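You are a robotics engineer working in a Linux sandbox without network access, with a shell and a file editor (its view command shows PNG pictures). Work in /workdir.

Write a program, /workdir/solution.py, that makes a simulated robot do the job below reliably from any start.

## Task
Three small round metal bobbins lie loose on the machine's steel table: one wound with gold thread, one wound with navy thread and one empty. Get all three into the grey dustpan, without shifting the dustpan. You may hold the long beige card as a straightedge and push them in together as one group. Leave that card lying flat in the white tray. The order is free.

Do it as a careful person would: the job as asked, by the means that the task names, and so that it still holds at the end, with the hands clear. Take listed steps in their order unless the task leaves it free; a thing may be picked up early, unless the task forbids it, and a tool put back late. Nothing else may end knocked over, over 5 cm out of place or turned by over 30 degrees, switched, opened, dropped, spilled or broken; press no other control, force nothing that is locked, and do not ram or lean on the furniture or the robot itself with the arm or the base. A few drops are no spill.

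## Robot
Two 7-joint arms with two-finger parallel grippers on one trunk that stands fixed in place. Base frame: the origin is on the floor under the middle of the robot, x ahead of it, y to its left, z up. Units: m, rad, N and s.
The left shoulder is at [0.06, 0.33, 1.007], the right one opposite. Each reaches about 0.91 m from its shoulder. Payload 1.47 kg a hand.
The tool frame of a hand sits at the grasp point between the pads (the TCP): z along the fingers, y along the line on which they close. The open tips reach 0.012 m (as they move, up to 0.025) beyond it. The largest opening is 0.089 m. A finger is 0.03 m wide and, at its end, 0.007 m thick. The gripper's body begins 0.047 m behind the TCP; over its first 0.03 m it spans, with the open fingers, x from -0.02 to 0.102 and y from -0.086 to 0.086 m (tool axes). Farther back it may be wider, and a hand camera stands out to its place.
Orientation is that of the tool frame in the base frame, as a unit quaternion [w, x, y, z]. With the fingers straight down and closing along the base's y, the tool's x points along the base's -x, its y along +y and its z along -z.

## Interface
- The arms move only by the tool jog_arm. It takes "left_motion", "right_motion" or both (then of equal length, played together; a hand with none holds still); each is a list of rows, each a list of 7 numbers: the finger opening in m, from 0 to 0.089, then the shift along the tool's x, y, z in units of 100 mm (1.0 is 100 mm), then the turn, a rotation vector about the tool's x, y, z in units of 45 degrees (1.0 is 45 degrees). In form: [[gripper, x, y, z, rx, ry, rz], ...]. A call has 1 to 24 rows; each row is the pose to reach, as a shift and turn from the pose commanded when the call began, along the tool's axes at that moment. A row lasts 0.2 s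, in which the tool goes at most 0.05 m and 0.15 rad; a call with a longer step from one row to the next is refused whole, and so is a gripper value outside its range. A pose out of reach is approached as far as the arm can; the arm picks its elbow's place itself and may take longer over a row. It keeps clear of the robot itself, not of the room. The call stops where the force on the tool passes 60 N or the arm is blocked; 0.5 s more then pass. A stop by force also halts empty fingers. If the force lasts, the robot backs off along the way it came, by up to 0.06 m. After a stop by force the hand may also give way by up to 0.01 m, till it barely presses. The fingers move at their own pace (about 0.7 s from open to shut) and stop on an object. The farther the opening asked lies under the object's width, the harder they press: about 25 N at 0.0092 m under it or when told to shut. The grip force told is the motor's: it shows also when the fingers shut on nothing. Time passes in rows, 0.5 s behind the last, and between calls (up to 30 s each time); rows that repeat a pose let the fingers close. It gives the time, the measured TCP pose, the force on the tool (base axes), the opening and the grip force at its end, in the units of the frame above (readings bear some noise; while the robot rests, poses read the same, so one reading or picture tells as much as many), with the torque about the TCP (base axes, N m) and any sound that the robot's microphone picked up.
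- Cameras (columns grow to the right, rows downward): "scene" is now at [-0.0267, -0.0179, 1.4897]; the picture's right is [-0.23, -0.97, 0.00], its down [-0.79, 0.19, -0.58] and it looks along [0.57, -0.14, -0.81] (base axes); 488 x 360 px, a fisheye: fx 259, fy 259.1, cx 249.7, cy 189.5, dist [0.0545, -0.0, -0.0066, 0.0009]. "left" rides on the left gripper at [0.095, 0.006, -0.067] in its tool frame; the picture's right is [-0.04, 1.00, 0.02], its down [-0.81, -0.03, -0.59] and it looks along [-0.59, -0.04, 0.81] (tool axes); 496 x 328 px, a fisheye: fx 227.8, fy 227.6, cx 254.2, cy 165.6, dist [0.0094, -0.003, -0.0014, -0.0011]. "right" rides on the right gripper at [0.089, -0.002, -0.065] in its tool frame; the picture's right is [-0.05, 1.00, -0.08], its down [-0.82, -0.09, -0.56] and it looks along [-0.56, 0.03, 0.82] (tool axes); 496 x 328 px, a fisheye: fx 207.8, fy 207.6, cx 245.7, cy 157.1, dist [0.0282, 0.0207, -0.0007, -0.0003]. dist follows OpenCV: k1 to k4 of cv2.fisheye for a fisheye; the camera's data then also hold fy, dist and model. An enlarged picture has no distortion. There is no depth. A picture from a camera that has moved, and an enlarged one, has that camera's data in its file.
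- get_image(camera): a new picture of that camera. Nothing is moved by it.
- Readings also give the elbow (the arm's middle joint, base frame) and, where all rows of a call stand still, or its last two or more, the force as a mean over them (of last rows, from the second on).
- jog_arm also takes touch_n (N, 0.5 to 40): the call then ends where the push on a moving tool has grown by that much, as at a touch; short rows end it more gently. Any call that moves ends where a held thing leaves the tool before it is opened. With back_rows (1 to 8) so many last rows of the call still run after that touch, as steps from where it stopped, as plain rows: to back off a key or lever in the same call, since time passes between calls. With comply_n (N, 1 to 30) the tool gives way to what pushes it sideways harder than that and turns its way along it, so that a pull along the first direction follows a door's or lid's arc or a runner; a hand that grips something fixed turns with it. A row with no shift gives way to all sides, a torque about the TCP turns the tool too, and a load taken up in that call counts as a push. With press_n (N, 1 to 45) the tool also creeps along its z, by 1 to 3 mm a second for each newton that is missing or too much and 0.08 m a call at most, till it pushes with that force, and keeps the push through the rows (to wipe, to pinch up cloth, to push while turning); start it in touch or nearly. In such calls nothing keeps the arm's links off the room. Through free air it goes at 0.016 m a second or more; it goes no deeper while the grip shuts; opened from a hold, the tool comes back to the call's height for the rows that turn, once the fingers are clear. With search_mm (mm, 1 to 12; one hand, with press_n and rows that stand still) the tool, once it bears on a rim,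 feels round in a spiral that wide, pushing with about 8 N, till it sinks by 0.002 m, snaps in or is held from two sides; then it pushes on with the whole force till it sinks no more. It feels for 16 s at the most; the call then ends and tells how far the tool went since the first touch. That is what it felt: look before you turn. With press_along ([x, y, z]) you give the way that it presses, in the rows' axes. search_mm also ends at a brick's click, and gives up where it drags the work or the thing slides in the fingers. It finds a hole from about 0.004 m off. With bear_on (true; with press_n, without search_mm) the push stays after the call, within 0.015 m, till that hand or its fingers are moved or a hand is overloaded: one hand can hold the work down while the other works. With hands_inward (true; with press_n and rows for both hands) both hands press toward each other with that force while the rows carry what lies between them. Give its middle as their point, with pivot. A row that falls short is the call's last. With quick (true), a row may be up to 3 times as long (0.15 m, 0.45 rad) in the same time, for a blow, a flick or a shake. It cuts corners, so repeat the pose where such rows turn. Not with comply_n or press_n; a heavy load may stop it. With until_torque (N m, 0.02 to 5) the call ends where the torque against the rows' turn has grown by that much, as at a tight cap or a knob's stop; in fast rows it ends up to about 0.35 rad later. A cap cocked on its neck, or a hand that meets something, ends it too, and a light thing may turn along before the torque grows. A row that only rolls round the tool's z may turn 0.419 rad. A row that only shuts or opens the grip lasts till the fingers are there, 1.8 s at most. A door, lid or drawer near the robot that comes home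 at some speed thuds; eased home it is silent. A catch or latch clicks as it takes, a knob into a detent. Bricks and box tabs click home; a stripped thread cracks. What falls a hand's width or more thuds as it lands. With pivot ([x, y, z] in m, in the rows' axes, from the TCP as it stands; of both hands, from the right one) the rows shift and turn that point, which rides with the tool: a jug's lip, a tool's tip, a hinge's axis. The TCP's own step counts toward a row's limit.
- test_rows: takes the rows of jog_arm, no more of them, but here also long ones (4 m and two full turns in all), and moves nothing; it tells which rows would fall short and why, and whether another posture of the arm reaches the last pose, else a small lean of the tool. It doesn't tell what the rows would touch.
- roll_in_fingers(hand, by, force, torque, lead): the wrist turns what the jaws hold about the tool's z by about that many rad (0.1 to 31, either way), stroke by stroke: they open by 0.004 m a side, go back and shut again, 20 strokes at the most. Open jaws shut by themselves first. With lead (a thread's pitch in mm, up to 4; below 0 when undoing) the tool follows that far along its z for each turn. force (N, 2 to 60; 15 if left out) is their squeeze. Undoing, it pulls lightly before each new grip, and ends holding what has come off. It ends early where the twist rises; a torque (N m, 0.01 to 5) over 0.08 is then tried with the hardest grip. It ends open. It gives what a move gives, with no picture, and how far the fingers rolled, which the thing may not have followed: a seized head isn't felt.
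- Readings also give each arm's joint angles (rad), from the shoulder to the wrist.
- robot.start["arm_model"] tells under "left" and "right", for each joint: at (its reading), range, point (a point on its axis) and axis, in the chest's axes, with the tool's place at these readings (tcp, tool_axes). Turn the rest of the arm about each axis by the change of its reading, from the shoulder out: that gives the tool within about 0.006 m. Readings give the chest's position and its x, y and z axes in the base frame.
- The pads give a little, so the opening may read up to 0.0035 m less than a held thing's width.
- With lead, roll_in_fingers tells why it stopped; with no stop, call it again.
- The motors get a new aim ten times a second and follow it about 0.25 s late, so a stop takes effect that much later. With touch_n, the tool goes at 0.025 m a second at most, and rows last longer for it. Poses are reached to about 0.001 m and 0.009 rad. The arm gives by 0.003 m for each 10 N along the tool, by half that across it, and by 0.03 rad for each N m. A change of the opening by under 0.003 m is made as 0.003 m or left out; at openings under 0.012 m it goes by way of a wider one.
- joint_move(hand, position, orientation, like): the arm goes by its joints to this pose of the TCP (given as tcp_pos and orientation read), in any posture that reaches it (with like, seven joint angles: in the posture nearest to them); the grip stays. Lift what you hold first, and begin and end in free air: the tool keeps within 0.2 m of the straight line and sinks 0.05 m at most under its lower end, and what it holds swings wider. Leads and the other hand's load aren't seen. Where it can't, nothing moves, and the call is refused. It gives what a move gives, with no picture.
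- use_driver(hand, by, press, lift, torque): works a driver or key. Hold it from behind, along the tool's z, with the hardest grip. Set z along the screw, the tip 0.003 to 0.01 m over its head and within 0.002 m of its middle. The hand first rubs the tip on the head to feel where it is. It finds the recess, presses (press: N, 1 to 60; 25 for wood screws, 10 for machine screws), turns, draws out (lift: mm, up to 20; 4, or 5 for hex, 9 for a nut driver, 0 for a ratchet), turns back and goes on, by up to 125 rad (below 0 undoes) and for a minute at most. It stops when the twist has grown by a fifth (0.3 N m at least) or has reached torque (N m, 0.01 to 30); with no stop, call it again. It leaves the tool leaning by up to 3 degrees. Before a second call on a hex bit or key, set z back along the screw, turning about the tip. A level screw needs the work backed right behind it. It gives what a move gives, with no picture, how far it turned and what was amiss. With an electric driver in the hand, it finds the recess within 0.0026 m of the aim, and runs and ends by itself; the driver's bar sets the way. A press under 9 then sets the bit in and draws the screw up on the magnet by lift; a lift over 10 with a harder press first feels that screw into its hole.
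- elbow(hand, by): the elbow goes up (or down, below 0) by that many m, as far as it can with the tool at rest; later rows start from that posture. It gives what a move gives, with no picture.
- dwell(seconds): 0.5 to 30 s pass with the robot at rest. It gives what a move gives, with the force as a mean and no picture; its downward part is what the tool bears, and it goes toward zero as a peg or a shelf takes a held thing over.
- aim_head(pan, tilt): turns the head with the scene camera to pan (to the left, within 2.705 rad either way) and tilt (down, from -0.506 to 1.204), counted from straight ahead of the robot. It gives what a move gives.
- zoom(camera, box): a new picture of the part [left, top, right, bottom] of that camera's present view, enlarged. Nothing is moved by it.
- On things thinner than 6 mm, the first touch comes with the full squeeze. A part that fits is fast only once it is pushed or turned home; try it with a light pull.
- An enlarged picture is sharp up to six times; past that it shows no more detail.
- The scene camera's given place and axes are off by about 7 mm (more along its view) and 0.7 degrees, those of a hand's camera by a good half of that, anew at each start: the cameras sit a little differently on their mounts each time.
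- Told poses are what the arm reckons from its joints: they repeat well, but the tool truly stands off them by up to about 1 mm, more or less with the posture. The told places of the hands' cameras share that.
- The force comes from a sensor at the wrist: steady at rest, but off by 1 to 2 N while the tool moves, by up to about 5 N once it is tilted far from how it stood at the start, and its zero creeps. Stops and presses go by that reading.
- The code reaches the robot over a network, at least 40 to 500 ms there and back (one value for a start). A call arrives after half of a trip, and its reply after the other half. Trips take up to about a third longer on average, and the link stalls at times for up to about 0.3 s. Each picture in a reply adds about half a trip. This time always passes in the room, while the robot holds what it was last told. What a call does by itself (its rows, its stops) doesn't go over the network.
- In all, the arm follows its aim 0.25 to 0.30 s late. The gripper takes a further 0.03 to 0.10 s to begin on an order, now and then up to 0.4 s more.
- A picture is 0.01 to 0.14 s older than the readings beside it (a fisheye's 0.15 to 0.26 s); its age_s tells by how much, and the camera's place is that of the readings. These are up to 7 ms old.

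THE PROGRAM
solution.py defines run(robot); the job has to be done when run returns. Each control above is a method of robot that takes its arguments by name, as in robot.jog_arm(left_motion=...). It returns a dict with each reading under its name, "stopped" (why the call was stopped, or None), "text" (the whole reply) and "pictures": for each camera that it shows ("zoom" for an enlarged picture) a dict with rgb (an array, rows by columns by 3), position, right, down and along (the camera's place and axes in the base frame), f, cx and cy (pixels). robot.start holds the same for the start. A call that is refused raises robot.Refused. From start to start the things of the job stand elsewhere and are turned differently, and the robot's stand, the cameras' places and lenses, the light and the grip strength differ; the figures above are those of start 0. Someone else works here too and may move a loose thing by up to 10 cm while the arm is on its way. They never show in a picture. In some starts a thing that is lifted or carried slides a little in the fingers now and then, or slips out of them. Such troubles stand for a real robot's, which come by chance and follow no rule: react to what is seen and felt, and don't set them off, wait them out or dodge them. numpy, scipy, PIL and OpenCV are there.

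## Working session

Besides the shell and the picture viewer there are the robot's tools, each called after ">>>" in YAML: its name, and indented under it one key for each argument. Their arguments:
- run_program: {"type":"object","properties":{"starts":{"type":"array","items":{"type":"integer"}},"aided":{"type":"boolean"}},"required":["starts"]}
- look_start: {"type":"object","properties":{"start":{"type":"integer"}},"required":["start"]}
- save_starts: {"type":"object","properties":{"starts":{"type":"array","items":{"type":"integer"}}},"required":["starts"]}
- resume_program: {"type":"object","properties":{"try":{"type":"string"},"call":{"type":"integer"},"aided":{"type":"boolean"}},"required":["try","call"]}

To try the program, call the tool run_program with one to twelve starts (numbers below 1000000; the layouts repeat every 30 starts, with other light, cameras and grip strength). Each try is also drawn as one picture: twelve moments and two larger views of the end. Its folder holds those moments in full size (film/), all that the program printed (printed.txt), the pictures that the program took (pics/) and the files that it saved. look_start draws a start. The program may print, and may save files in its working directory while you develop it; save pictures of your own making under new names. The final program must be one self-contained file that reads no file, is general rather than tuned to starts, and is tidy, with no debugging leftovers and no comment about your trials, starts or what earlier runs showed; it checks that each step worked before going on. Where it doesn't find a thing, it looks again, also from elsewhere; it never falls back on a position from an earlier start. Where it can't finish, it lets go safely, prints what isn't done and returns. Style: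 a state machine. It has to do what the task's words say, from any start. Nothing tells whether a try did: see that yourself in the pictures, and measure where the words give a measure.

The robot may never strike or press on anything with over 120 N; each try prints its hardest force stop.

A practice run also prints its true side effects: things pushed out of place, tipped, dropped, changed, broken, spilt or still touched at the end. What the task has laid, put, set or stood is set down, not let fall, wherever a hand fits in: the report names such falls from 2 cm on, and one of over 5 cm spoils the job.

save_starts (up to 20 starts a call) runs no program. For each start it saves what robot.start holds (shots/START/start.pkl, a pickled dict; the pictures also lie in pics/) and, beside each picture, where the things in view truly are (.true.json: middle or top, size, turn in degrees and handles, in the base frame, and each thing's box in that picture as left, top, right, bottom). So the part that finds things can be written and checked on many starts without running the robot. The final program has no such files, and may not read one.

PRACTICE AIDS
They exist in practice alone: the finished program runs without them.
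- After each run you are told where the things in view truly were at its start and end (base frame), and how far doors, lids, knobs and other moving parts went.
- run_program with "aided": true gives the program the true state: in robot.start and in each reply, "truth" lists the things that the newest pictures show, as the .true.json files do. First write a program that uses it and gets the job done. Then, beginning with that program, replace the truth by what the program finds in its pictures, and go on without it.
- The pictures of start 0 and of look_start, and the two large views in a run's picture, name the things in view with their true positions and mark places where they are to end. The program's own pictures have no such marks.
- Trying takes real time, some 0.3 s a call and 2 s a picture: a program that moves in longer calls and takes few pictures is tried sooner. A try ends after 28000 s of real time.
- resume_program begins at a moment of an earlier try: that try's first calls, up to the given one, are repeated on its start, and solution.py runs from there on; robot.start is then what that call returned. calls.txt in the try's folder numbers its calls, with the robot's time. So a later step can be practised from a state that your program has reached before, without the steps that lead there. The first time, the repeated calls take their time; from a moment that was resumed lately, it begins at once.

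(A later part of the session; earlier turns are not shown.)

```bash
cd /workdir/dev && wc -l p*.py && cat p0_base.py && cat p2_motion.py
```

```text
  144 p0_base.py
  254 p1_vision.py
  226 p2_motion.py
  289 p3_plan.py
  421 p4_job.py
 1334 total
from dataclasses import dataclass, replace
from enum import Enum, auto

import cv2
import numpy as np
from scipy import ndimage
from scipy.optimize import minimize
from scipy.spatial.transform import Rotation

UP = np.array([0.0, 0.0, 1.0])


# ---------------------------------------------------------------- geometry

def rot_y(angle):
    c, s = np.cos(angle), np.sin(angle)
    return np.array([[c, 0, s], [0, 1, 0], [-s, 0, c]])


def rot_z(angle):
    c, s = np.cos(angle), np.sin(angle)
    return np.array([[c, -s, 0], [s, c, 0], [0, 0, 1]])


def wrap(angle, period=2 * np.pi):
    return (angle + period / 2) % period - period / 2


def heading(vector):
    return float(np.arctan2(vector[1], vector[0]))


def distance(a, b):
    return np.linalg.norm(np.asarray(a)[..., :2] - np.asarray(b)[..., :2], axis=-1)


def at_height(xy, z):
    xy = np.asarray(xy, float)[..., :2]
    return np.concatenate([xy, np.broadcast_to(z, xy.shape[:-1])[..., None]], -1)


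def circle(count):
    angles = np.arange(count) * 2 * np.pi / count
    return np.stack([np.cos(angles), np.sin(angles)], -1)


def grid(xs, ys):
    return np.stack(np.meshgrid(xs, ys, indexing="ij"), -1)


@dataclass
class Thing:
    """A frame on the table, with a footprint of the given size round its origin."""
    xy: np.ndarray
    yaw: float = 0.0
    size: tuple = (0.0, 0.0)

    def world(self, local):
        return np.asarray(local, float)[..., :2] @ rot_z(self.yaw)[:2, :2].T + self.xy

    def local(self, world):
        return (np.asarray(world, float)[..., :2] - self.xy) @ rot_z(self.yaw)[:2, :2]

    def gap(self, world):
        """Distance from the footprint, negative inside it."""
        beyond = np.abs(self.local(world)) - np.asarray(self.size) / 2
        return np.linalg.norm(np.maximum(beyond, 0), axis=-1) + np.minimum(beyond.max(-1), 0)

    def part(self, local, size, yaw=0.0):
        return Thing(self.world(local), self.yaw + yaw, size)

    def outline(self):
        square = grid(*[np.linspace(-0.5, 0.5, 17)] * 2)
        return self.world(square[np.abs(square).max(-1) == 0.5] * self.size)


# ---------------------------------------------------------------- pictures

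@dataclass
class View:
    """A picture with its camera; axes holds the picture's right, down and along as rows."""
    rgb: np.ndarray
    position: np.ndarray
    axes: np.ndarray
    focal: np.ndarray
    centre: np.ndarray
    fisheye: np.ndarray = None

    @classmethod
    def of(cls, picture):
        return cls(np.asarray(picture["rgb"], np.float32), np.array(picture["position"], float),
                   np.array([picture[k] for k in ("right", "down", "along")], float),
                   np.array([picture["f"], picture.get("fy", picture["f"])], float),
                   np.array([picture["cx"], picture["cy"]], float),
                   picture["dist"] if picture.get("model") == "fisheye" else None)

    def pixels(self, points):
        cam = (np.asarray(points) - self.position) @ self.axes.T
        if self.fisheye is None:
            scale = 1 / np.maximum(cam[..., 2:], 1e-4)
        else:
            radius = np.maximum(np.linalg.norm(cam[..., :2], axis=-1, keepdims=True), 1e-9)
            angle = np.minimum(np.arctan2(radius, cam[..., 2:]), 1.5)
            scale = angle * np.polyval([*self.fisheye[::-1], 1], angle ** 2) / radius
        return cam[..., :2] * scale * self.focal + self.centre

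    def points(self, uv, z):
        """Where the rays through pixels of an undistorted picture meet the level z."""
        rays = at_height((np.asarray(uv, float) - self.centre) / self.focal, 1.0) @ self.axes
        return self.position + rays * (z - self.position[2]) / np.minimum(rays[..., 2:], -1e-3)

    def shows(self, points, border=2):
        uv = self.pixels(points)
        return ((uv >= border) & (uv <= np.array(self.rgb.shape[1::-1]) - 1 - border)).all(-1)

    def sample(self, image, points):
        """Values of an image of this view at an array (rows, columns, 3) of points."""
        uv = self.pixels(points).astype(np.float32)
        return cv2.remap(image, uv, None, cv2.INTER_LINEAR, borderMode=cv2.BORDER_REPLICATE)

    def tone(self, blur=0.0):
        """Logarithmic brightness, so that contrasts don't depend on the exposure."""
        grey = self.rgb.mean(-1)
        return np.log((cv2.GaussianBlur(grey, (0, 0), blur) if blur else grey) + 12)

    def box_round(self, points):
        uv = np.clip(self.pixels(points), 0, self.rgb.shape[1::-1])
        return [int(v) for v in (*uv.min(0), *uv.max(0))]


def stitch(tiles):
    """Blends enlargements taken by one resting camera into one wide picture."""
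    focal, half = 950.0, np.array([1000, 280])
    rays = (grid(np.arange(2 * half[1]), np.arange(2 * half[0]))[..., ::-1] - half) / focal
    total = np.zeros((*rays.shape[:2], 3), np.float32)
    weights = np.full((*rays.shape[:2], 1), 1e-6, np.float32)
    for tile in tiles:
        uv = (rays * tile.focal + tile.centre).astype(np.float32)
        rgb = cv2.remap(tile.rgb, uv, None, cv2.INTER_CUBIC, borderMode=cv2.BORDER_REPLICATE)
        inset = np.minimum(uv, np.array(tile.rgb.shape[1::-1], np.float32) - 1 - uv).min(-1, keepdims=True)
        weight = np.where(inset > 1, inset, 1 / (2 - np.minimum(inset, 1)))
        total += weight * rgb
        weights += weight
    return View(np.maximum(total / weights, 0), tiles[0].position, tiles[0].axes, np.array([focal, focal]), half)
from p1_vision import *
#CUT

# ---------------------------------------------------------------- the arms

DOWN = np.diag([-1.0, 1.0, -1.0])                               # fingers down, closing along y
LEVEL = np.array([[0.0, 0, 1], [-1, 0, 0], [0, -1, 0]])         # fingers along x, one over the other
SAFE_HEIGHT = 0.12                                              # of the TCP over the table, for moves by the joints
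TOUCH = 3.0


class Setback(Exception):
    """A step didn't work out."""


def tip_reach(opening):
    """How far the fingertips stand beyond the TCP."""
    return np.interp(opening, [0.025, 0.04, 0.06, 0.089], [0.024, 0.023, 0.020, 0.012])


@dataclass
class Pose:
    position: np.ndarray
    axes: np.ndarray
    opening: float

    @classmethod
    def standing(cls, xy, z, axes, opening):
        """The pose with the fingertips round xy and their lowest corner at the height z."""
        tips = at_height(xy, z + 0.015 * abs(axes[2, 0]))
        return cls(tips - tip_reach(opening) * axes[:, 2], axes, opening)

    def shifted(self, vector):
        return replace(self, position=self.position + vector)

    def backed(self, length):
        return self.shifted(-length * self.axes[:, 2])

    def at_height(self, z):
        return replace(self, position=at_height(self.position, z))

    def tip_height(self):
        return self.position[2] + tip_reach(self.opening) * self.axes[2, 2] - 0.015 * abs(self.axes[2, 0])

    def hull(self):
        """Points on the outside of the fingers, the gripper's body, its camera and the wrist."""
        half, tip = self.opening / 2, tip_reach(self.opening)
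        profile = [(half, tip), (half + 0.007, tip), (half + 0.012, tip - 0.02), (half + 0.02, tip - 0.04)]
        points = [(x, side * y, z) for x in (-0.015, 0, 0.015) for side in (-1, 1) for y, z in profile]
        points += [(x, y * (half + 0.042), z) for y in np.linspace(-1, 1, 7)
                   for z, xs in ((-0.047, np.linspace(-0.02, 0.102, 7)), (-0.11, (-0.04, 0.04))) for x in xs]
        points += [(0.115, y, z) for y in (-0.03, 0.03) for z in (-0.07, -0.11)]
        points += [(x, y, z) for x, y in 0.05 * circle(8) for z in (-0.16, -0.21, -0.26)]
        return np.array(points) @ self.axes.T + self.position


def interpolate(poses, step, turn=0.12):
    """The poses after the first one, with so many between them that none is over step or turn from the last."""
    result = []
    for a, b in zip(poses, poses[1:]):
        shift, twist = b.position - a.position, Rotation.from_matrix(a.axes.T @ b.axes).as_rotvec()
        count = 1 + int(max(np.linalg.norm(shift) / step, np.linalg.norm(twist) / turn))
        result += [Pose(a.position + k * shift, a.axes @ Rotation.from_rotvec(k * twist).as_matrix(), b.opening)
                   for k in np.arange(1, count + 1) / count]
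    return result


class Chain:
    """The kinematics of one arm, in the base frame."""

    def __init__(self, start, hand):
        model, chest, origin = start["arm_model"][hand], np.array(start["chest axes"]), start["chest position"]
        self.zero, self.limits = np.array(model["at"]), np.array(model["range"]).T
        self.points, self.axes = np.array(model["point"]) @ chest + origin, np.array(model["axis"]) @ chest
        self.axes /= np.linalg.norm(self.axes, axis=1, keepdims=True)
        self.tcp, self.tool = np.array(model["tcp"]) @ chest + origin, (np.array(model["tool_axes"]) @ chest).T

    def forward(self, joints):
        """The tool's position and axes, and the Jacobian."""
        turn, shift, points, axes = np.eye(3), np.zeros(3), [], []
        turns = Rotation.from_rotvec(self.axes * (joints - self.zero)[:, None]).as_matrix()
        for point, axis, own in zip(self.points, self.axes, turns):
            points.append(turn @ point + shift)
            axes.append(turn @ axis)
            turn, shift = turn @ own, shift + turn @ (point - own @ point)
        position = turn @ self.tcp + shift
        return position, turn @ self.tool, np.hstack([np.cross(axes, position - points), 0.3 * np.array(axes)]).T

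    def solve(self, pose, joints, upright=False):
        """Joint angles near the given ones that reach the pose with a bent elbow, or None."""
        joints = np.array(joints, float)
        for attempt in range(40):
            position, axes, jacobian = self.forward(joints)
            error = np.r_[pose.position - position, 0.3 * Rotation.from_matrix(pose.axes @ axes.T).as_rotvec()]
            settling = upright and attempt < 10
            if np.linalg.norm(error) < 5e-4 and not settling:
                return joints if joints[3] > 0.7 else None
            inverse = jacobian.T @ np.linalg.inv(jacobian @ jacobian.T + 1e-4 * np.eye(6))
            wish = -0.7 * settling * joints * (np.arange(7) == 2)
            change = inverse @ (error - jacobian @ wish) + wish
            joints = np.clip(joints + change / max(1, np.abs(change).max() / 0.4), *(self.limits + [[0.12], [-0.12]]))
        return None

    def follow(self, joints, poses):
        """The joint angles after jogging through the poses from the given ones, or None."""
        for pose in interpolate([Pose(*self.forward(joints)[:2], 0.0), *poses], 0.025, 0.1):
            before, joints = joints, self.solve(pose, joints)
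            if joints is None or np.abs(joints - before).max() > 0.6:
                return None
        return joints


class Arm:
    def __init__(self, robot, hand):
        self.robot, self.hand, self.reading = robot, hand, dict(robot.start)
        self.side = 1 if hand == "left" else -1
        self.chain = Chain(robot.start, hand)
        self.rest = Pose(np.array([0.27, 0.59 * self.side, 1.2]), rot_z(2.05 * self.side) @ DOWN, 0.05)
        self.holding = False
        self.camera_error = None                                # of the camera's told place, in the tool frame
        camera, pose = View.of(robot.start["pictures"][hand]), self.pose
        self.camera = replace(camera, position=(camera.position - pose.position) @ pose.axes,
                              axes=camera.axes @ pose.axes)

    @property
    def pose(self):
        axes = Rotation.from_quat(np.roll(self.reading[f"{self.hand}_orientation"], -1)).as_matrix()
        return Pose(np.array(self.reading[f"{self.hand}_tcp_pos"]), axes, self.reading[f"{self.hand}_opening"])

    @property
    def joints(self):
        return np.array(self.reading[f"{self.hand}_joint angles"])

    def call(self, control, **arguments):
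        try:
            reply = getattr(self.robot, control)(**arguments)
        except self.robot.Refused as refusal:
            raise Setback(f"{control} was refused: {refusal}") from None
        self.reading.update(reply)
        return reply

    def posture(self, pose):
        """Joint angles for the pose with the elbow up, from which jogs stay off the joints' limits, or None."""
        bearing = heading(pose.position - self.chain.points[1])
        if pose.axes[2, 2] > -0.7:
            seed = [1.2, 0.4, 0, 2.1, -1.3, 1.8, 1.05]
        else:
            seed = [-self.side * bearing, 0.4, 0, 1.5, 0, 1.3, wrap(self.side * (heading(pose.axes[:, 0]) - bearing))]
        return self.chain.solve(pose, seed, upright=True)

    def reaches(self, poses):
        """Whether the arm can travel to the first pose and jog on through the others."""
        joints = self.posture(poses[0])
        return joints is not None and self.chain.follow(joints, poses) is not None

    def sweep(self, pose):
        """The hand's poses on its way to the given one by the joints."""
        return [Pose(*self.chain.forward(joints)[:2], self.pose.opening)
                for joints in np.linspace(self.joints, self.posture(pose), 25)]

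    def travel(self, pose):
        orientation = np.roll(Rotation.from_matrix(pose.axes).as_quat(), 1)
        reply = self.call("joint_move", hand=self.hand, position=pose.position.tolist(),
                          orientation=orientation.tolist(), like=self.posture(pose).tolist())
        if reply["stopped"]:
            raise Setback(reply["stopped"])

    def jog(self, poses, step=0.035, turn=0.12, **options):
        """Moves through the poses on straight lines. Returns whether a touch that was asked for ended the move."""
        path = interpolate([self.pose, *poses], step, turn)
        for first in range(0, len(path), 24):
            part, base = path[first:first + 24], self.pose
            rows = [np.r_[0.0 if self.holding else np.clip(pose.opening, 0, 0.089),
                          (pose.position - base.position) @ base.axes / 0.1,
                          Rotation.from_matrix(base.axes.T @ pose.axes).as_rotvec() / (np.pi / 4)].tolist()
                    for pose in part]
            stopped = self.call("jog_arm", **{f"{self.hand}_motion": rows}, **options)["stopped"]
            if stopped and "as much as was asked" in stopped:
                return True
            if stopped:
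                raise Setback(stopped)
            miss = (self.pose.position - part[-1].position) * [1, 1, "press_n" not in options]
            if np.linalg.norm(miss) > 0.008 or np.abs(self.pose.axes - part[-1].axes).max() > 0.06:
                raise Setback(f"the {self.hand} hand fell short of its aim")
        return False

    def feel(self, *poses, step=0.003):
        return self.jog(poses, step, 0.03, touch_n=TOUCH)

    def shut(self):
        """Shuts the fingers and returns the width that stays between them."""
        self.holding = True
        self.jog([self.pose] * 3)
        return self.pose.opening

    def open(self, *openings):
        self.holding = False
        self.jog([replace(self.pose, opening=opening) for opening in openings])

    def look(self, centre, radius):
        """An enlarged picture of a level disc, with the camera's place corrected as far as it is known."""
        pose = self.pose
        camera = replace(self.camera, position=pose.position + pose.axes @ self.camera.position,
                         axes=self.camera.axes @ pose.axes.T)
        box = camera.box_round(centre + at_height(radius * circle(12), 0.0))
        view = View.of(self.call("zoom", camera=self.hand, box=box)["pictures"]["zoom"])
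        if self.camera_error is not None:
            view.position -= pose.axes @ self.camera_error
        return view

    def calibrate(self, sightings):
        """Works out the camera's error from (tool axes, camera's place, point seen) of one point, seen from
        several sides. Returns where the point is."""
        blocks = []
        for axes, camera, point in sightings:
            ray = point - camera
            blocks.append(np.c_[np.eye(2), np.c_[np.eye(2), -ray[:2] / ray[2]] @ axes])
        system = np.vstack([*blocks, 0.15 * np.eye(5)[2:]])
        seen = np.concatenate([*(point[:2] for _, _, point in sightings), np.zeros(3)])
        solution = np.linalg.lstsq(system, seen, rcond=None)[0]
        if DEBUG: print('calib', self.hand, (solution*1000).round(1), ((system @ solution - seen)*1000).round(1)[:-3])
        if np.abs(system @ solution - seen)[:-3].max() > 0.004:
            raise Setback("the thing wasn't in the same place in all pictures")
        self.camera_error = solution[2:]
        return solution[:2]
#CUT
```

```bash
cd /workdir/dev && cat p3_plan.py
```

```text
from p2_motion import *
#CUT

# ---------------------------------------------------------------- planning

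BARE_DEPTH = 0.22           # bare steel from the table's front edge to the cloth
MACHINE_DEPTH = 0.335       # from the front edge to where the machine hangs over the table
BOBBIN_OPENING, RELEASE_OPENING = 0.048, 0.04
CARRY_HEIGHT = 0.016
CARD_ANGLE, CARD_INSET = np.radians(30), 0.018      # how the card lies on the table's edge to be taken
CARD_BITE = 0.018                                   # how far the fingers reach onto its faces


def clearance(points, obstacles):
    """The least distance of points from obstacles, each a footprint with the height of its top."""
    return min((np.maximum(thing.gap(points), points[..., 2] - top).min() for thing, top in obstacles), default=1.0)


def hulls(poses):
    return np.vstack([pose.hull() for pose in poses])


def cheapest(options, works):
    """Of (cost, option) pairs, the option of least cost that works, or None."""
    return next((option for _, option in sorted(options, key=lambda pair: pair[0])[:120] if works(option)), None)


def pitched(yaw, degrees):
    return rot_z(yaw) @ rot_y(np.radians(degrees)) @ LEVEL


@dataclass
class Bench:
    """What lies where on the table, and the moves that fit between it."""
    table: float
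    edge: Thing
    pan: Thing
    tray: Thing
    card: Thing = None
    bobbins: tuple = ()

    def region(self):
        return self.edge.part([0.13, -0.05], (0.4, 1.3))

    def floor(self, xy):
        """The height of what a thing at xy lies on."""
        return self.table + PAN_FLOOR * (self.pan.gap(xy) < 0) + TRAY_FLOOR * (self.tray.gap(xy) < 0)

    def in_pan(self, xy):
        return self.pan.gap(xy) < 0 and self.pan.local(xy)[0] < 0.032

    def loose_bobbins(self):
        return [xy for xy in self.bobbins if not self.in_pan(xy)]

    def add_bobbins(self, view):
        """Takes in the bobbins that a view shows; the hole in the dustpan's handle isn't one."""
        hole = view.points(view.pixels(at_height(self.pan.world([-0.22, 0]), self.table + 0.06)),
                           self.table + BOBBIN_HEIGHT)
        for score, xy in find_bobbins(view, self.table, self.region()):
            if DEBUG and score > 4: print((round(score), *(xy*1000).astype(int).tolist()), end=' ')
            known = any(distance(xy, other) < 0.02 for other in self.bobbins)
            printed = self.card is not None and self.card.gap(xy) < 0 and score < 12
            if score > 6 and distance(xy, hole) > 0.03 and self.edge.local(xy)[0] > 0 and not known and not printed:
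                self.bobbins = (*self.bobbins, xy)[:3]

    def fixtures(self):
        """The machine and the walls of the tray and the dustpan, as obstacles."""
        parts = [(self.edge.part([MACHINE_DEPTH + 0.5, 0], (1.0, 3.0)), 0.7),
                 (self.pan.part([-0.1, 0], (0.016, PAN_SIZE[1])), PAN_HEIGHT),
                 (self.pan.part([-0.168, 0], (0.135, 0.03)), 0.064)]
        width, length = self.tray.size
        for side in (-0.5, 0.5):
            parts += [(self.tray.part([side * (width - TRAY_WALL), 0], (TRAY_WALL, length)), TRAY_HEIGHT),
                      (self.tray.part([0, side * (length - TRAY_WALL)], (width, TRAY_WALL)), TRAY_HEIGHT)]
            parts += [(self.pan.part([x + 0.018, side * 0.24], (0.036, 0.008)),
                       np.interp(x, [-0.055, 0.098], [PAN_HEIGHT, 0.007])) for x in np.arange(-0.108, 0.1, 0.036)]
        return [(thing, self.table + height) for thing, height in parts]

    def bobbin_obstacles(self, but=(0.0, 0.0)):
        return [(Thing(xy, 0.0, (0.023, 0.023)), self.floor(xy) + BOBBIN_HEIGHT)
                for xy in self.bobbins if distance(xy, but) > 0.018]

    def card_obstacles(self):
        return [(self.card, self.table + CARD_THICKNESS)] if self.card else []

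    def furniture(self):
        return self.fixtures() + [(self.edge.part([0.5, 0], (1.0, 3.0)), self.table)]

    def room(self, xy):
        """How far places on the table are from the tray, the dustpan, the bobbins and the cloth."""
        things = [self.tray, self.pan, self.pan.part([-0.168, 0], (0.135, 0.03)),
                  *(thing for thing, _ in self.bobbin_obstacles())]
        return np.min([BARE_DEPTH - self.edge.local(xy)[..., 0], *(thing.gap(xy) for thing in things)], 0)

    def bare_spots(self):
        """Places of bare table in front of the robot, the roomiest first."""
        spots = self.edge.world(grid(np.arange(0.05, 0.17, 0.02), np.arange(-0.3, 0.1, 0.02))).reshape(-1, 2)
        room = np.min([self.room(spots), self.edge.local(spots)[:, 0],
                       *(thing.gap(spots) for thing, _ in self.card_obstacles())], 0)
        return spots[np.argsort(-room)[:12]]

    def viewpoints(self, arm, point, length):
        """Poses that aim the tool at a point from that far: from three sides first, then from others."""
        bearing, poses = heading(point - arm.chain.points[0]), []
        for roll in np.linspace(-2.1, 2.1, 7):
            options = [(lean, Pose(point, rot_z(bearing) @ rot_y(-lean) @ rot_z(np.pi + roll) @ DOWN,
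                                   arm.pose.opening).backed(length / np.cos(lean))) for lean in (0, 0.2, 0.35, 0.5)]
            pose = cheapest(options, lambda p: clearance(p.hull(), self.fixtures()) > 0.015 and arm.reaches([p]))
            poses += [pose] if pose else []
        return [poses[k] for k in dict.fromkeys([len(poses) // 2, 0, len(poses) - 1, *range(len(poses))]) if poses]

    def bobbin_grip(self, arm, xy, margin, spoilt):
        """The poses over and at a bobbin with most room for the hand, or None. Spoilt headings are left out."""
        fixed, floor = self.fixtures() + self.bobbin_obstacles(but=xy), self.floor(xy)
        options = []
        for yaw in np.radians(np.arange(0, 360, 10)):
            for lean in (0, 0.17, -0.17, 0.33, -0.33):
                pose = Pose.standing(xy, floor + 0.001, rot_z(yaw) @ rot_y(lean) @ DOWN, BOBBIN_OPENING)
                poses = [pose.backed(0.09 / np.cos(lean)), pose]
                points = hulls([*poses, pose.backed(0.03)])
                outward = (pose.position - arm.chain.points[0])[:2] @ pose.axes[:2, 2] >= 0
                fresh = all(abs(wrap(yaw - bad, np.pi)) > 0.4 for bad in spoilt)
                room = clearance(points, fixed) if outward and fresh else -1.0
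                if room > margin:
                    room = 0.1 * min(room, 0.06) + min(room, 0.025) + min(room, clearance(points, self.card_obstacles()), 0.01)
                    options.append((0.03 * abs(lean) - room - 0.001 * pose.axes[1, 0] * arm.side, poses))
        return cheapest(options, arm.reaches)

    def pan_spots(self):
        """Free places in the dustpan, each with the ways that lead there: straight, by the mouth, over a wall."""
        spots = [(-0.03, -0.055), (-0.03, 0.055), (-0.03, 0.0), (0.012, -0.03), (0.012, 0.03)]
        ways = [[], [(0.15, 0.0)]]
        for side in (-1, 1):
            across = [(0.07, 0.175 * side), (0.07, 0.06 * side)]
            ways += [across, [(-0.15, 0.175 * side), *across], [(-0.16, 0.075 * side)]]
        return [[self.pan.world([*way, spot]) for way in ways] for spot in spots
                if all(distance(self.pan.world(spot), xy) > 0.042 for xy in self.bobbins if self.in_pan(xy))]

    def bobbin_carry(self, arm, joints, start, xy, spots):
        """Poses that take the bobbin at xy, as low as can be, to over the first of the spots in reach, or None."""
        obstacles = self.fixtures() + self.bobbin_obstacles(but=xy)
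        start = replace(start, opening=2 * BOBBIN_RADIUS)
        yaw, lean = heading(-start.axes[:, 0]), np.arcsin(start.axes[2, 0])
        for ways in spots:
            options = []
            for way, turn in ((way, turn) for way in ways for turn in (0, -0.7, 0.7, -1.4, 1.4)):
                corners = np.vstack([xy, way])
                lengths = np.r_[0, np.cumsum(distance(corners[1:], corners[:-1]))]
                poses = [Pose.standing(corner, self.table + CARRY_HEIGHT,
                                       rot_z(yaw + k * turn) @ rot_y((1 - k) * lean) @ DOWN, start.opening)
                         for corner, k in zip(corners, lengths / lengths[-1])]
                poses = poses[:1] + interpolate(poses, 0.025, 0.11)
                points = np.array([pose.hull() for pose in poses])
                lifts = np.max([np.where(thing.gap(points) < 0.02, top + 0.006 - points[..., 2], 0).max(1)
                                for thing, top in obstacles], 0)
                lifts = ndimage.maximum_filter1d(np.maximum(lifts, 0), 3)
                if lifts.max() < 0.08 and (self.edge.local(way[:-1])[:, 0] > 0.03).all():
                    poses = [pose.shifted(lift * UP) for pose, lift in zip(poses, lifts)]
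                    options.append((20 * lifts.max() + lengths[-1] + 0.02 * abs(turn), poses))
            path = cheapest(options, lambda poses: arm.chain.follow(joints, poses) is not None)
            if path:
                return path
        return None

    def bobbin_job(self, arms, xy, spoilt):
        """The arm for a bobbin, its grip and the spots to carry it to: in the dustpan, or else for the left arm
        on the table where the right one reaches it. None if neither arm can."""
        relay = [[spot[None]] for spot in self.bare_spots() if distance(spot, arms["right"].chain.points[0]) < 0.64]
        for margin in (0.008, -0.002):
            for arm, spots in ((arms["right"], self.pan_spots()), (arms["left"], relay)):
                grip = self.bobbin_grip(arm, xy, margin, spoilt)
                if grip and self.bobbin_carry(arm, arm.posture(grip[-1]), grip[-1], xy, spots):
                    return arm, grip, spots
        return None

    def face_grip(self, card):
        """The poses, from above, that end with the fingers round an overhanging card's faces; or None."""
        card = replace(card, yaw=wrap(card.yaw - CARD_ANGLE, np.pi) + CARD_ANGLE)
        for along in (0.04, 0.05, 0.06):
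            tips = at_height(card.world([CARD_BITE - card.size[0] / 2, along]), self.table + CARD_THICKNESS / 2)
            grip = Pose(tips, pitched(card.yaw, 0), 0.03).backed(tip_reach(0.0))
            before = grip.backed(0.04)
            above = replace(before.shifted(SAFE_HEIGHT * UP), axes=pitched(card.yaw, 28))
            if clearance(hulls(interpolate([above, before, grip], 0.02)), self.furniture()) > 0.004:
                return [above, before, grip]
        return None

    def card_carry(self, card, grip):
        """For a card taken with that grip: the poses to over the tray, the pose in which its far edge stands
        on the tray's floor, and the poses in which the lower finger lets its near edge down."""
        tray = replace(self.tray, yaw=wrap(self.tray.yaw - 0.7, np.pi) + 0.7)
        floor, yaw = self.table + TRAY_FLOOR, heading(grip.axes[:, 2])
        along, _, middle = (at_height(card.xy, self.table) - grip.position) @ grip.axes
        width, inward, far = card.size[0], rot_z(self.edge.yaw)[:, 0], 0.065
        standing = Pose(at_height(tray.world([far, along]), floor), pitched(tray.yaw, 55), 0.0).backed(middle + width / 2)
        carry = [Pose(grip.position + ahead * inward + up * UP, pitched(yaw, degrees), 0.0)
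                 for ahead, up, degrees in ((0, 0.01, 0), (0.025, 0.07, 15), (0.08, 0.125, 55))]
        release = []
        for behind, degrees in ((width - 0.009, 62), (width + 0.016, 68)):
            axes = pitched(tray.yaw, degrees)
            lower_tip = at_height(tray.world([far - behind, along]), floor + 0.008)
            release.append(Pose(lower_tip - 0.0275 * axes[:, 1], axes, 0.055).backed(tip_reach(0.055)))
        return [*carry, standing.at_height(carry[-1].position[2])], standing, release

    def can_stow(self, arm, card):
        """Whether the arm can take the card as it lies and lay it into the tray."""
        approach = self.face_grip(card)
        if approach is None:
            return False
        carry, standing, release = self.card_carry(card, approach[-1])
        return arm.reaches([*approach, *carry, standing, *release])

    def card_berth(self, arm):
        """Where on the table's edge the card is to overhang for the arm to take it, or None."""
        options = []
        for y in np.arange(-0.25, 0.3, 0.01):
            berth = self.edge.part([CARD_INSET, y], self.card.size, CARD_ANGLE)
            room = min(self.room(berth.outline() + ahead * rot_z(self.edge.yaw)[:2, 0]).min() for ahead in (0, 0.025))
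            if room > 0.005:
                options.append((0.05 * distance(berth.xy, self.card.xy) - min(room, 0.04), berth))
        return cheapest(options, lambda berth: self.can_stow(arm, berth))

    def card_slide(self, arm, berth):
        """The poses, from above, of two fingertips that press on the card and slide it to the berth; or None."""
        card, least = self.card, wrap(berth.yaw - self.card.yaw, np.pi)
        halts = self.edge.world(grid(np.arange(0.04, 0.15, 0.035), np.arange(-0.2, 0.25, 0.03))).reshape(-1, 2)
        tightest, routes = min(self.room(card.outline()).min(), 0.005) - 0.003, []
        for turn in (least, least - np.copysign(np.pi, least)):
            first, last = np.r_[card.xy, berth.yaw - turn], np.r_[berth.xy, berth.yaw]
            for stops in [[], *([np.r_[xy, first[2] + k * turn] for k in shares] for xy in halts
                                for shares in ([0], [0.5], [1], [0, 1]))]:
                corners = np.array([first, *stops, last])
                legs = np.linalg.norm(np.diff(corners, axis=0) * [1, 1, 0.1], axis=1)
                steps = np.vstack([first, *(np.linspace(a, b, int(leg / 0.015) + 2)[1:]
                                            for a, b, leg in zip(corners, corners[1:], legs))])
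                route = [Thing(step[:2], step[2], card.size) for step in steps]
                room = self.room(np.array([thing.outline() for thing in route])).min(1)
                if room.min() > tightest:
                    routes.append((legs.sum() + 5 * np.maximum(0.02 - room, 0).sum(), route))
        options = []
        for cost, route in sorted(routes, key=lambda pair: pair[0])[:12]:
            for flip in (0, np.pi):
                poses = [Pose.standing(thing.world([0.006, -0.02]), self.table + CARD_THICKNESS,
                                       rot_z(thing.yaw + flip) @ DOWN, 0.066) for thing in route]
                inward = at_height(arm.chain.points[0] - poses[0].position, 0.0)
                options.append((cost, [poses[0].at_height(self.table + SAFE_HEIGHT).shifted(0.06 * inward), *poses]))
        return cheapest(options, lambda poses: clearance(hulls(poses), self.fixtures()) > 0.004 and arm.reaches(poses))

    def card_pull(self, arm):
        """For a card that rests on the tray's rim: the poses, from above, of two fingertips that press on its low
        part and draw it off the rim, into the tray if most of it lies there, else onto the table. Or None."""
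        card, tray = self.card, self.tray
        face = card.world(grid(np.linspace(-0.5, 0.5, 15), np.linspace(-0.5, 0.5, 41)).reshape(-1, 2) * card.size)
        depth = tray.gap(face)
        inward = -depth.min() > 0.8 * depth.max()
        grips = card.world(grid(*[np.linspace(-1, 1, 9) * (s / 2 - 0.022) for s in card.size]).reshape(-1, 2))
        if inward:
            goal = Thing(tray.xy, card.yaw + wrap(tray.yaw - card.yaw, np.pi), card.size)
        else:
            goals = [replace(card, xy=card.xy + length * way, yaw=card.yaw + turn) for turn in (0, -0.4, 0.4)
                     for length in np.arange(0.02, 0.15, 0.01) for way in circle(24)]
            goal = max(goals, key=lambda g: 3 * min(tray.gap(g.outline()).min(), 0.02) - 0.1 * distance(g.xy, card.xy)
                       + min(self.room(g.outline()).min(), 0.01) + 2 * min(self.edge.local(g.xy)[0], 0.05)
                       - 0.01 * abs(g.yaw - card.yaw))
        rim, options = face[np.abs(depth) < np.abs(depth).min() + 0.005], []
        for grip in grips[(tray.gap(grips) < 0) == inward]:
            across = abs(card.local(grip)[0]) < 0.005
            for flip in (0, np.pi):
                poses = [Pose.standing(thing.world(card.local(grip)), self.floor(grip) + CARD_THICKNESS,
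                                       rot_z(thing.yaw + across * np.pi / 2 + flip) @ DOWN, 0.03)
                         for thing in (card, goal)]
                options.append((-distance(rim, grip).min() - 0.005 * across,
                                [poses[0].at_height(self.table + SAFE_HEIGHT), poses[0], *interpolate(poses, 0.01)]))
        return cheapest(options, lambda poses: clearance(hulls(poses), self.fixtures()) > 0.006
                        and min(self.edge.local(pose.position)[0] for pose in poses) > 0.01 and arm.reaches(poses))

    def edge_probe(self, arm, near):
        """The poses, from above, that lay the side of the fingers against the table's front edge; or None."""
        options = []
        for offset in np.arange(-0.12, 0.13, 0.02):
            for flip in (0, np.pi):
                outside, inside = (Pose.standing(self.edge.world([x - 0.015, self.edge.local(near)[1] + offset]),
                                                 self.table - 0.01, rot_z(self.edge.yaw + flip) @ DOWN, 0.015)
                                   for x in (-0.03, 0.0))
                room = clearance(hulls([outside, inside]), self.fixtures() + self.card_obstacles())
                options.append((0.05 * abs(offset) - min(room, 0.015),
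                                [outside.at_height(self.table + SAFE_HEIGHT), outside, inside]))
        return cheapest(options, arm.reaches)
#CUT
```

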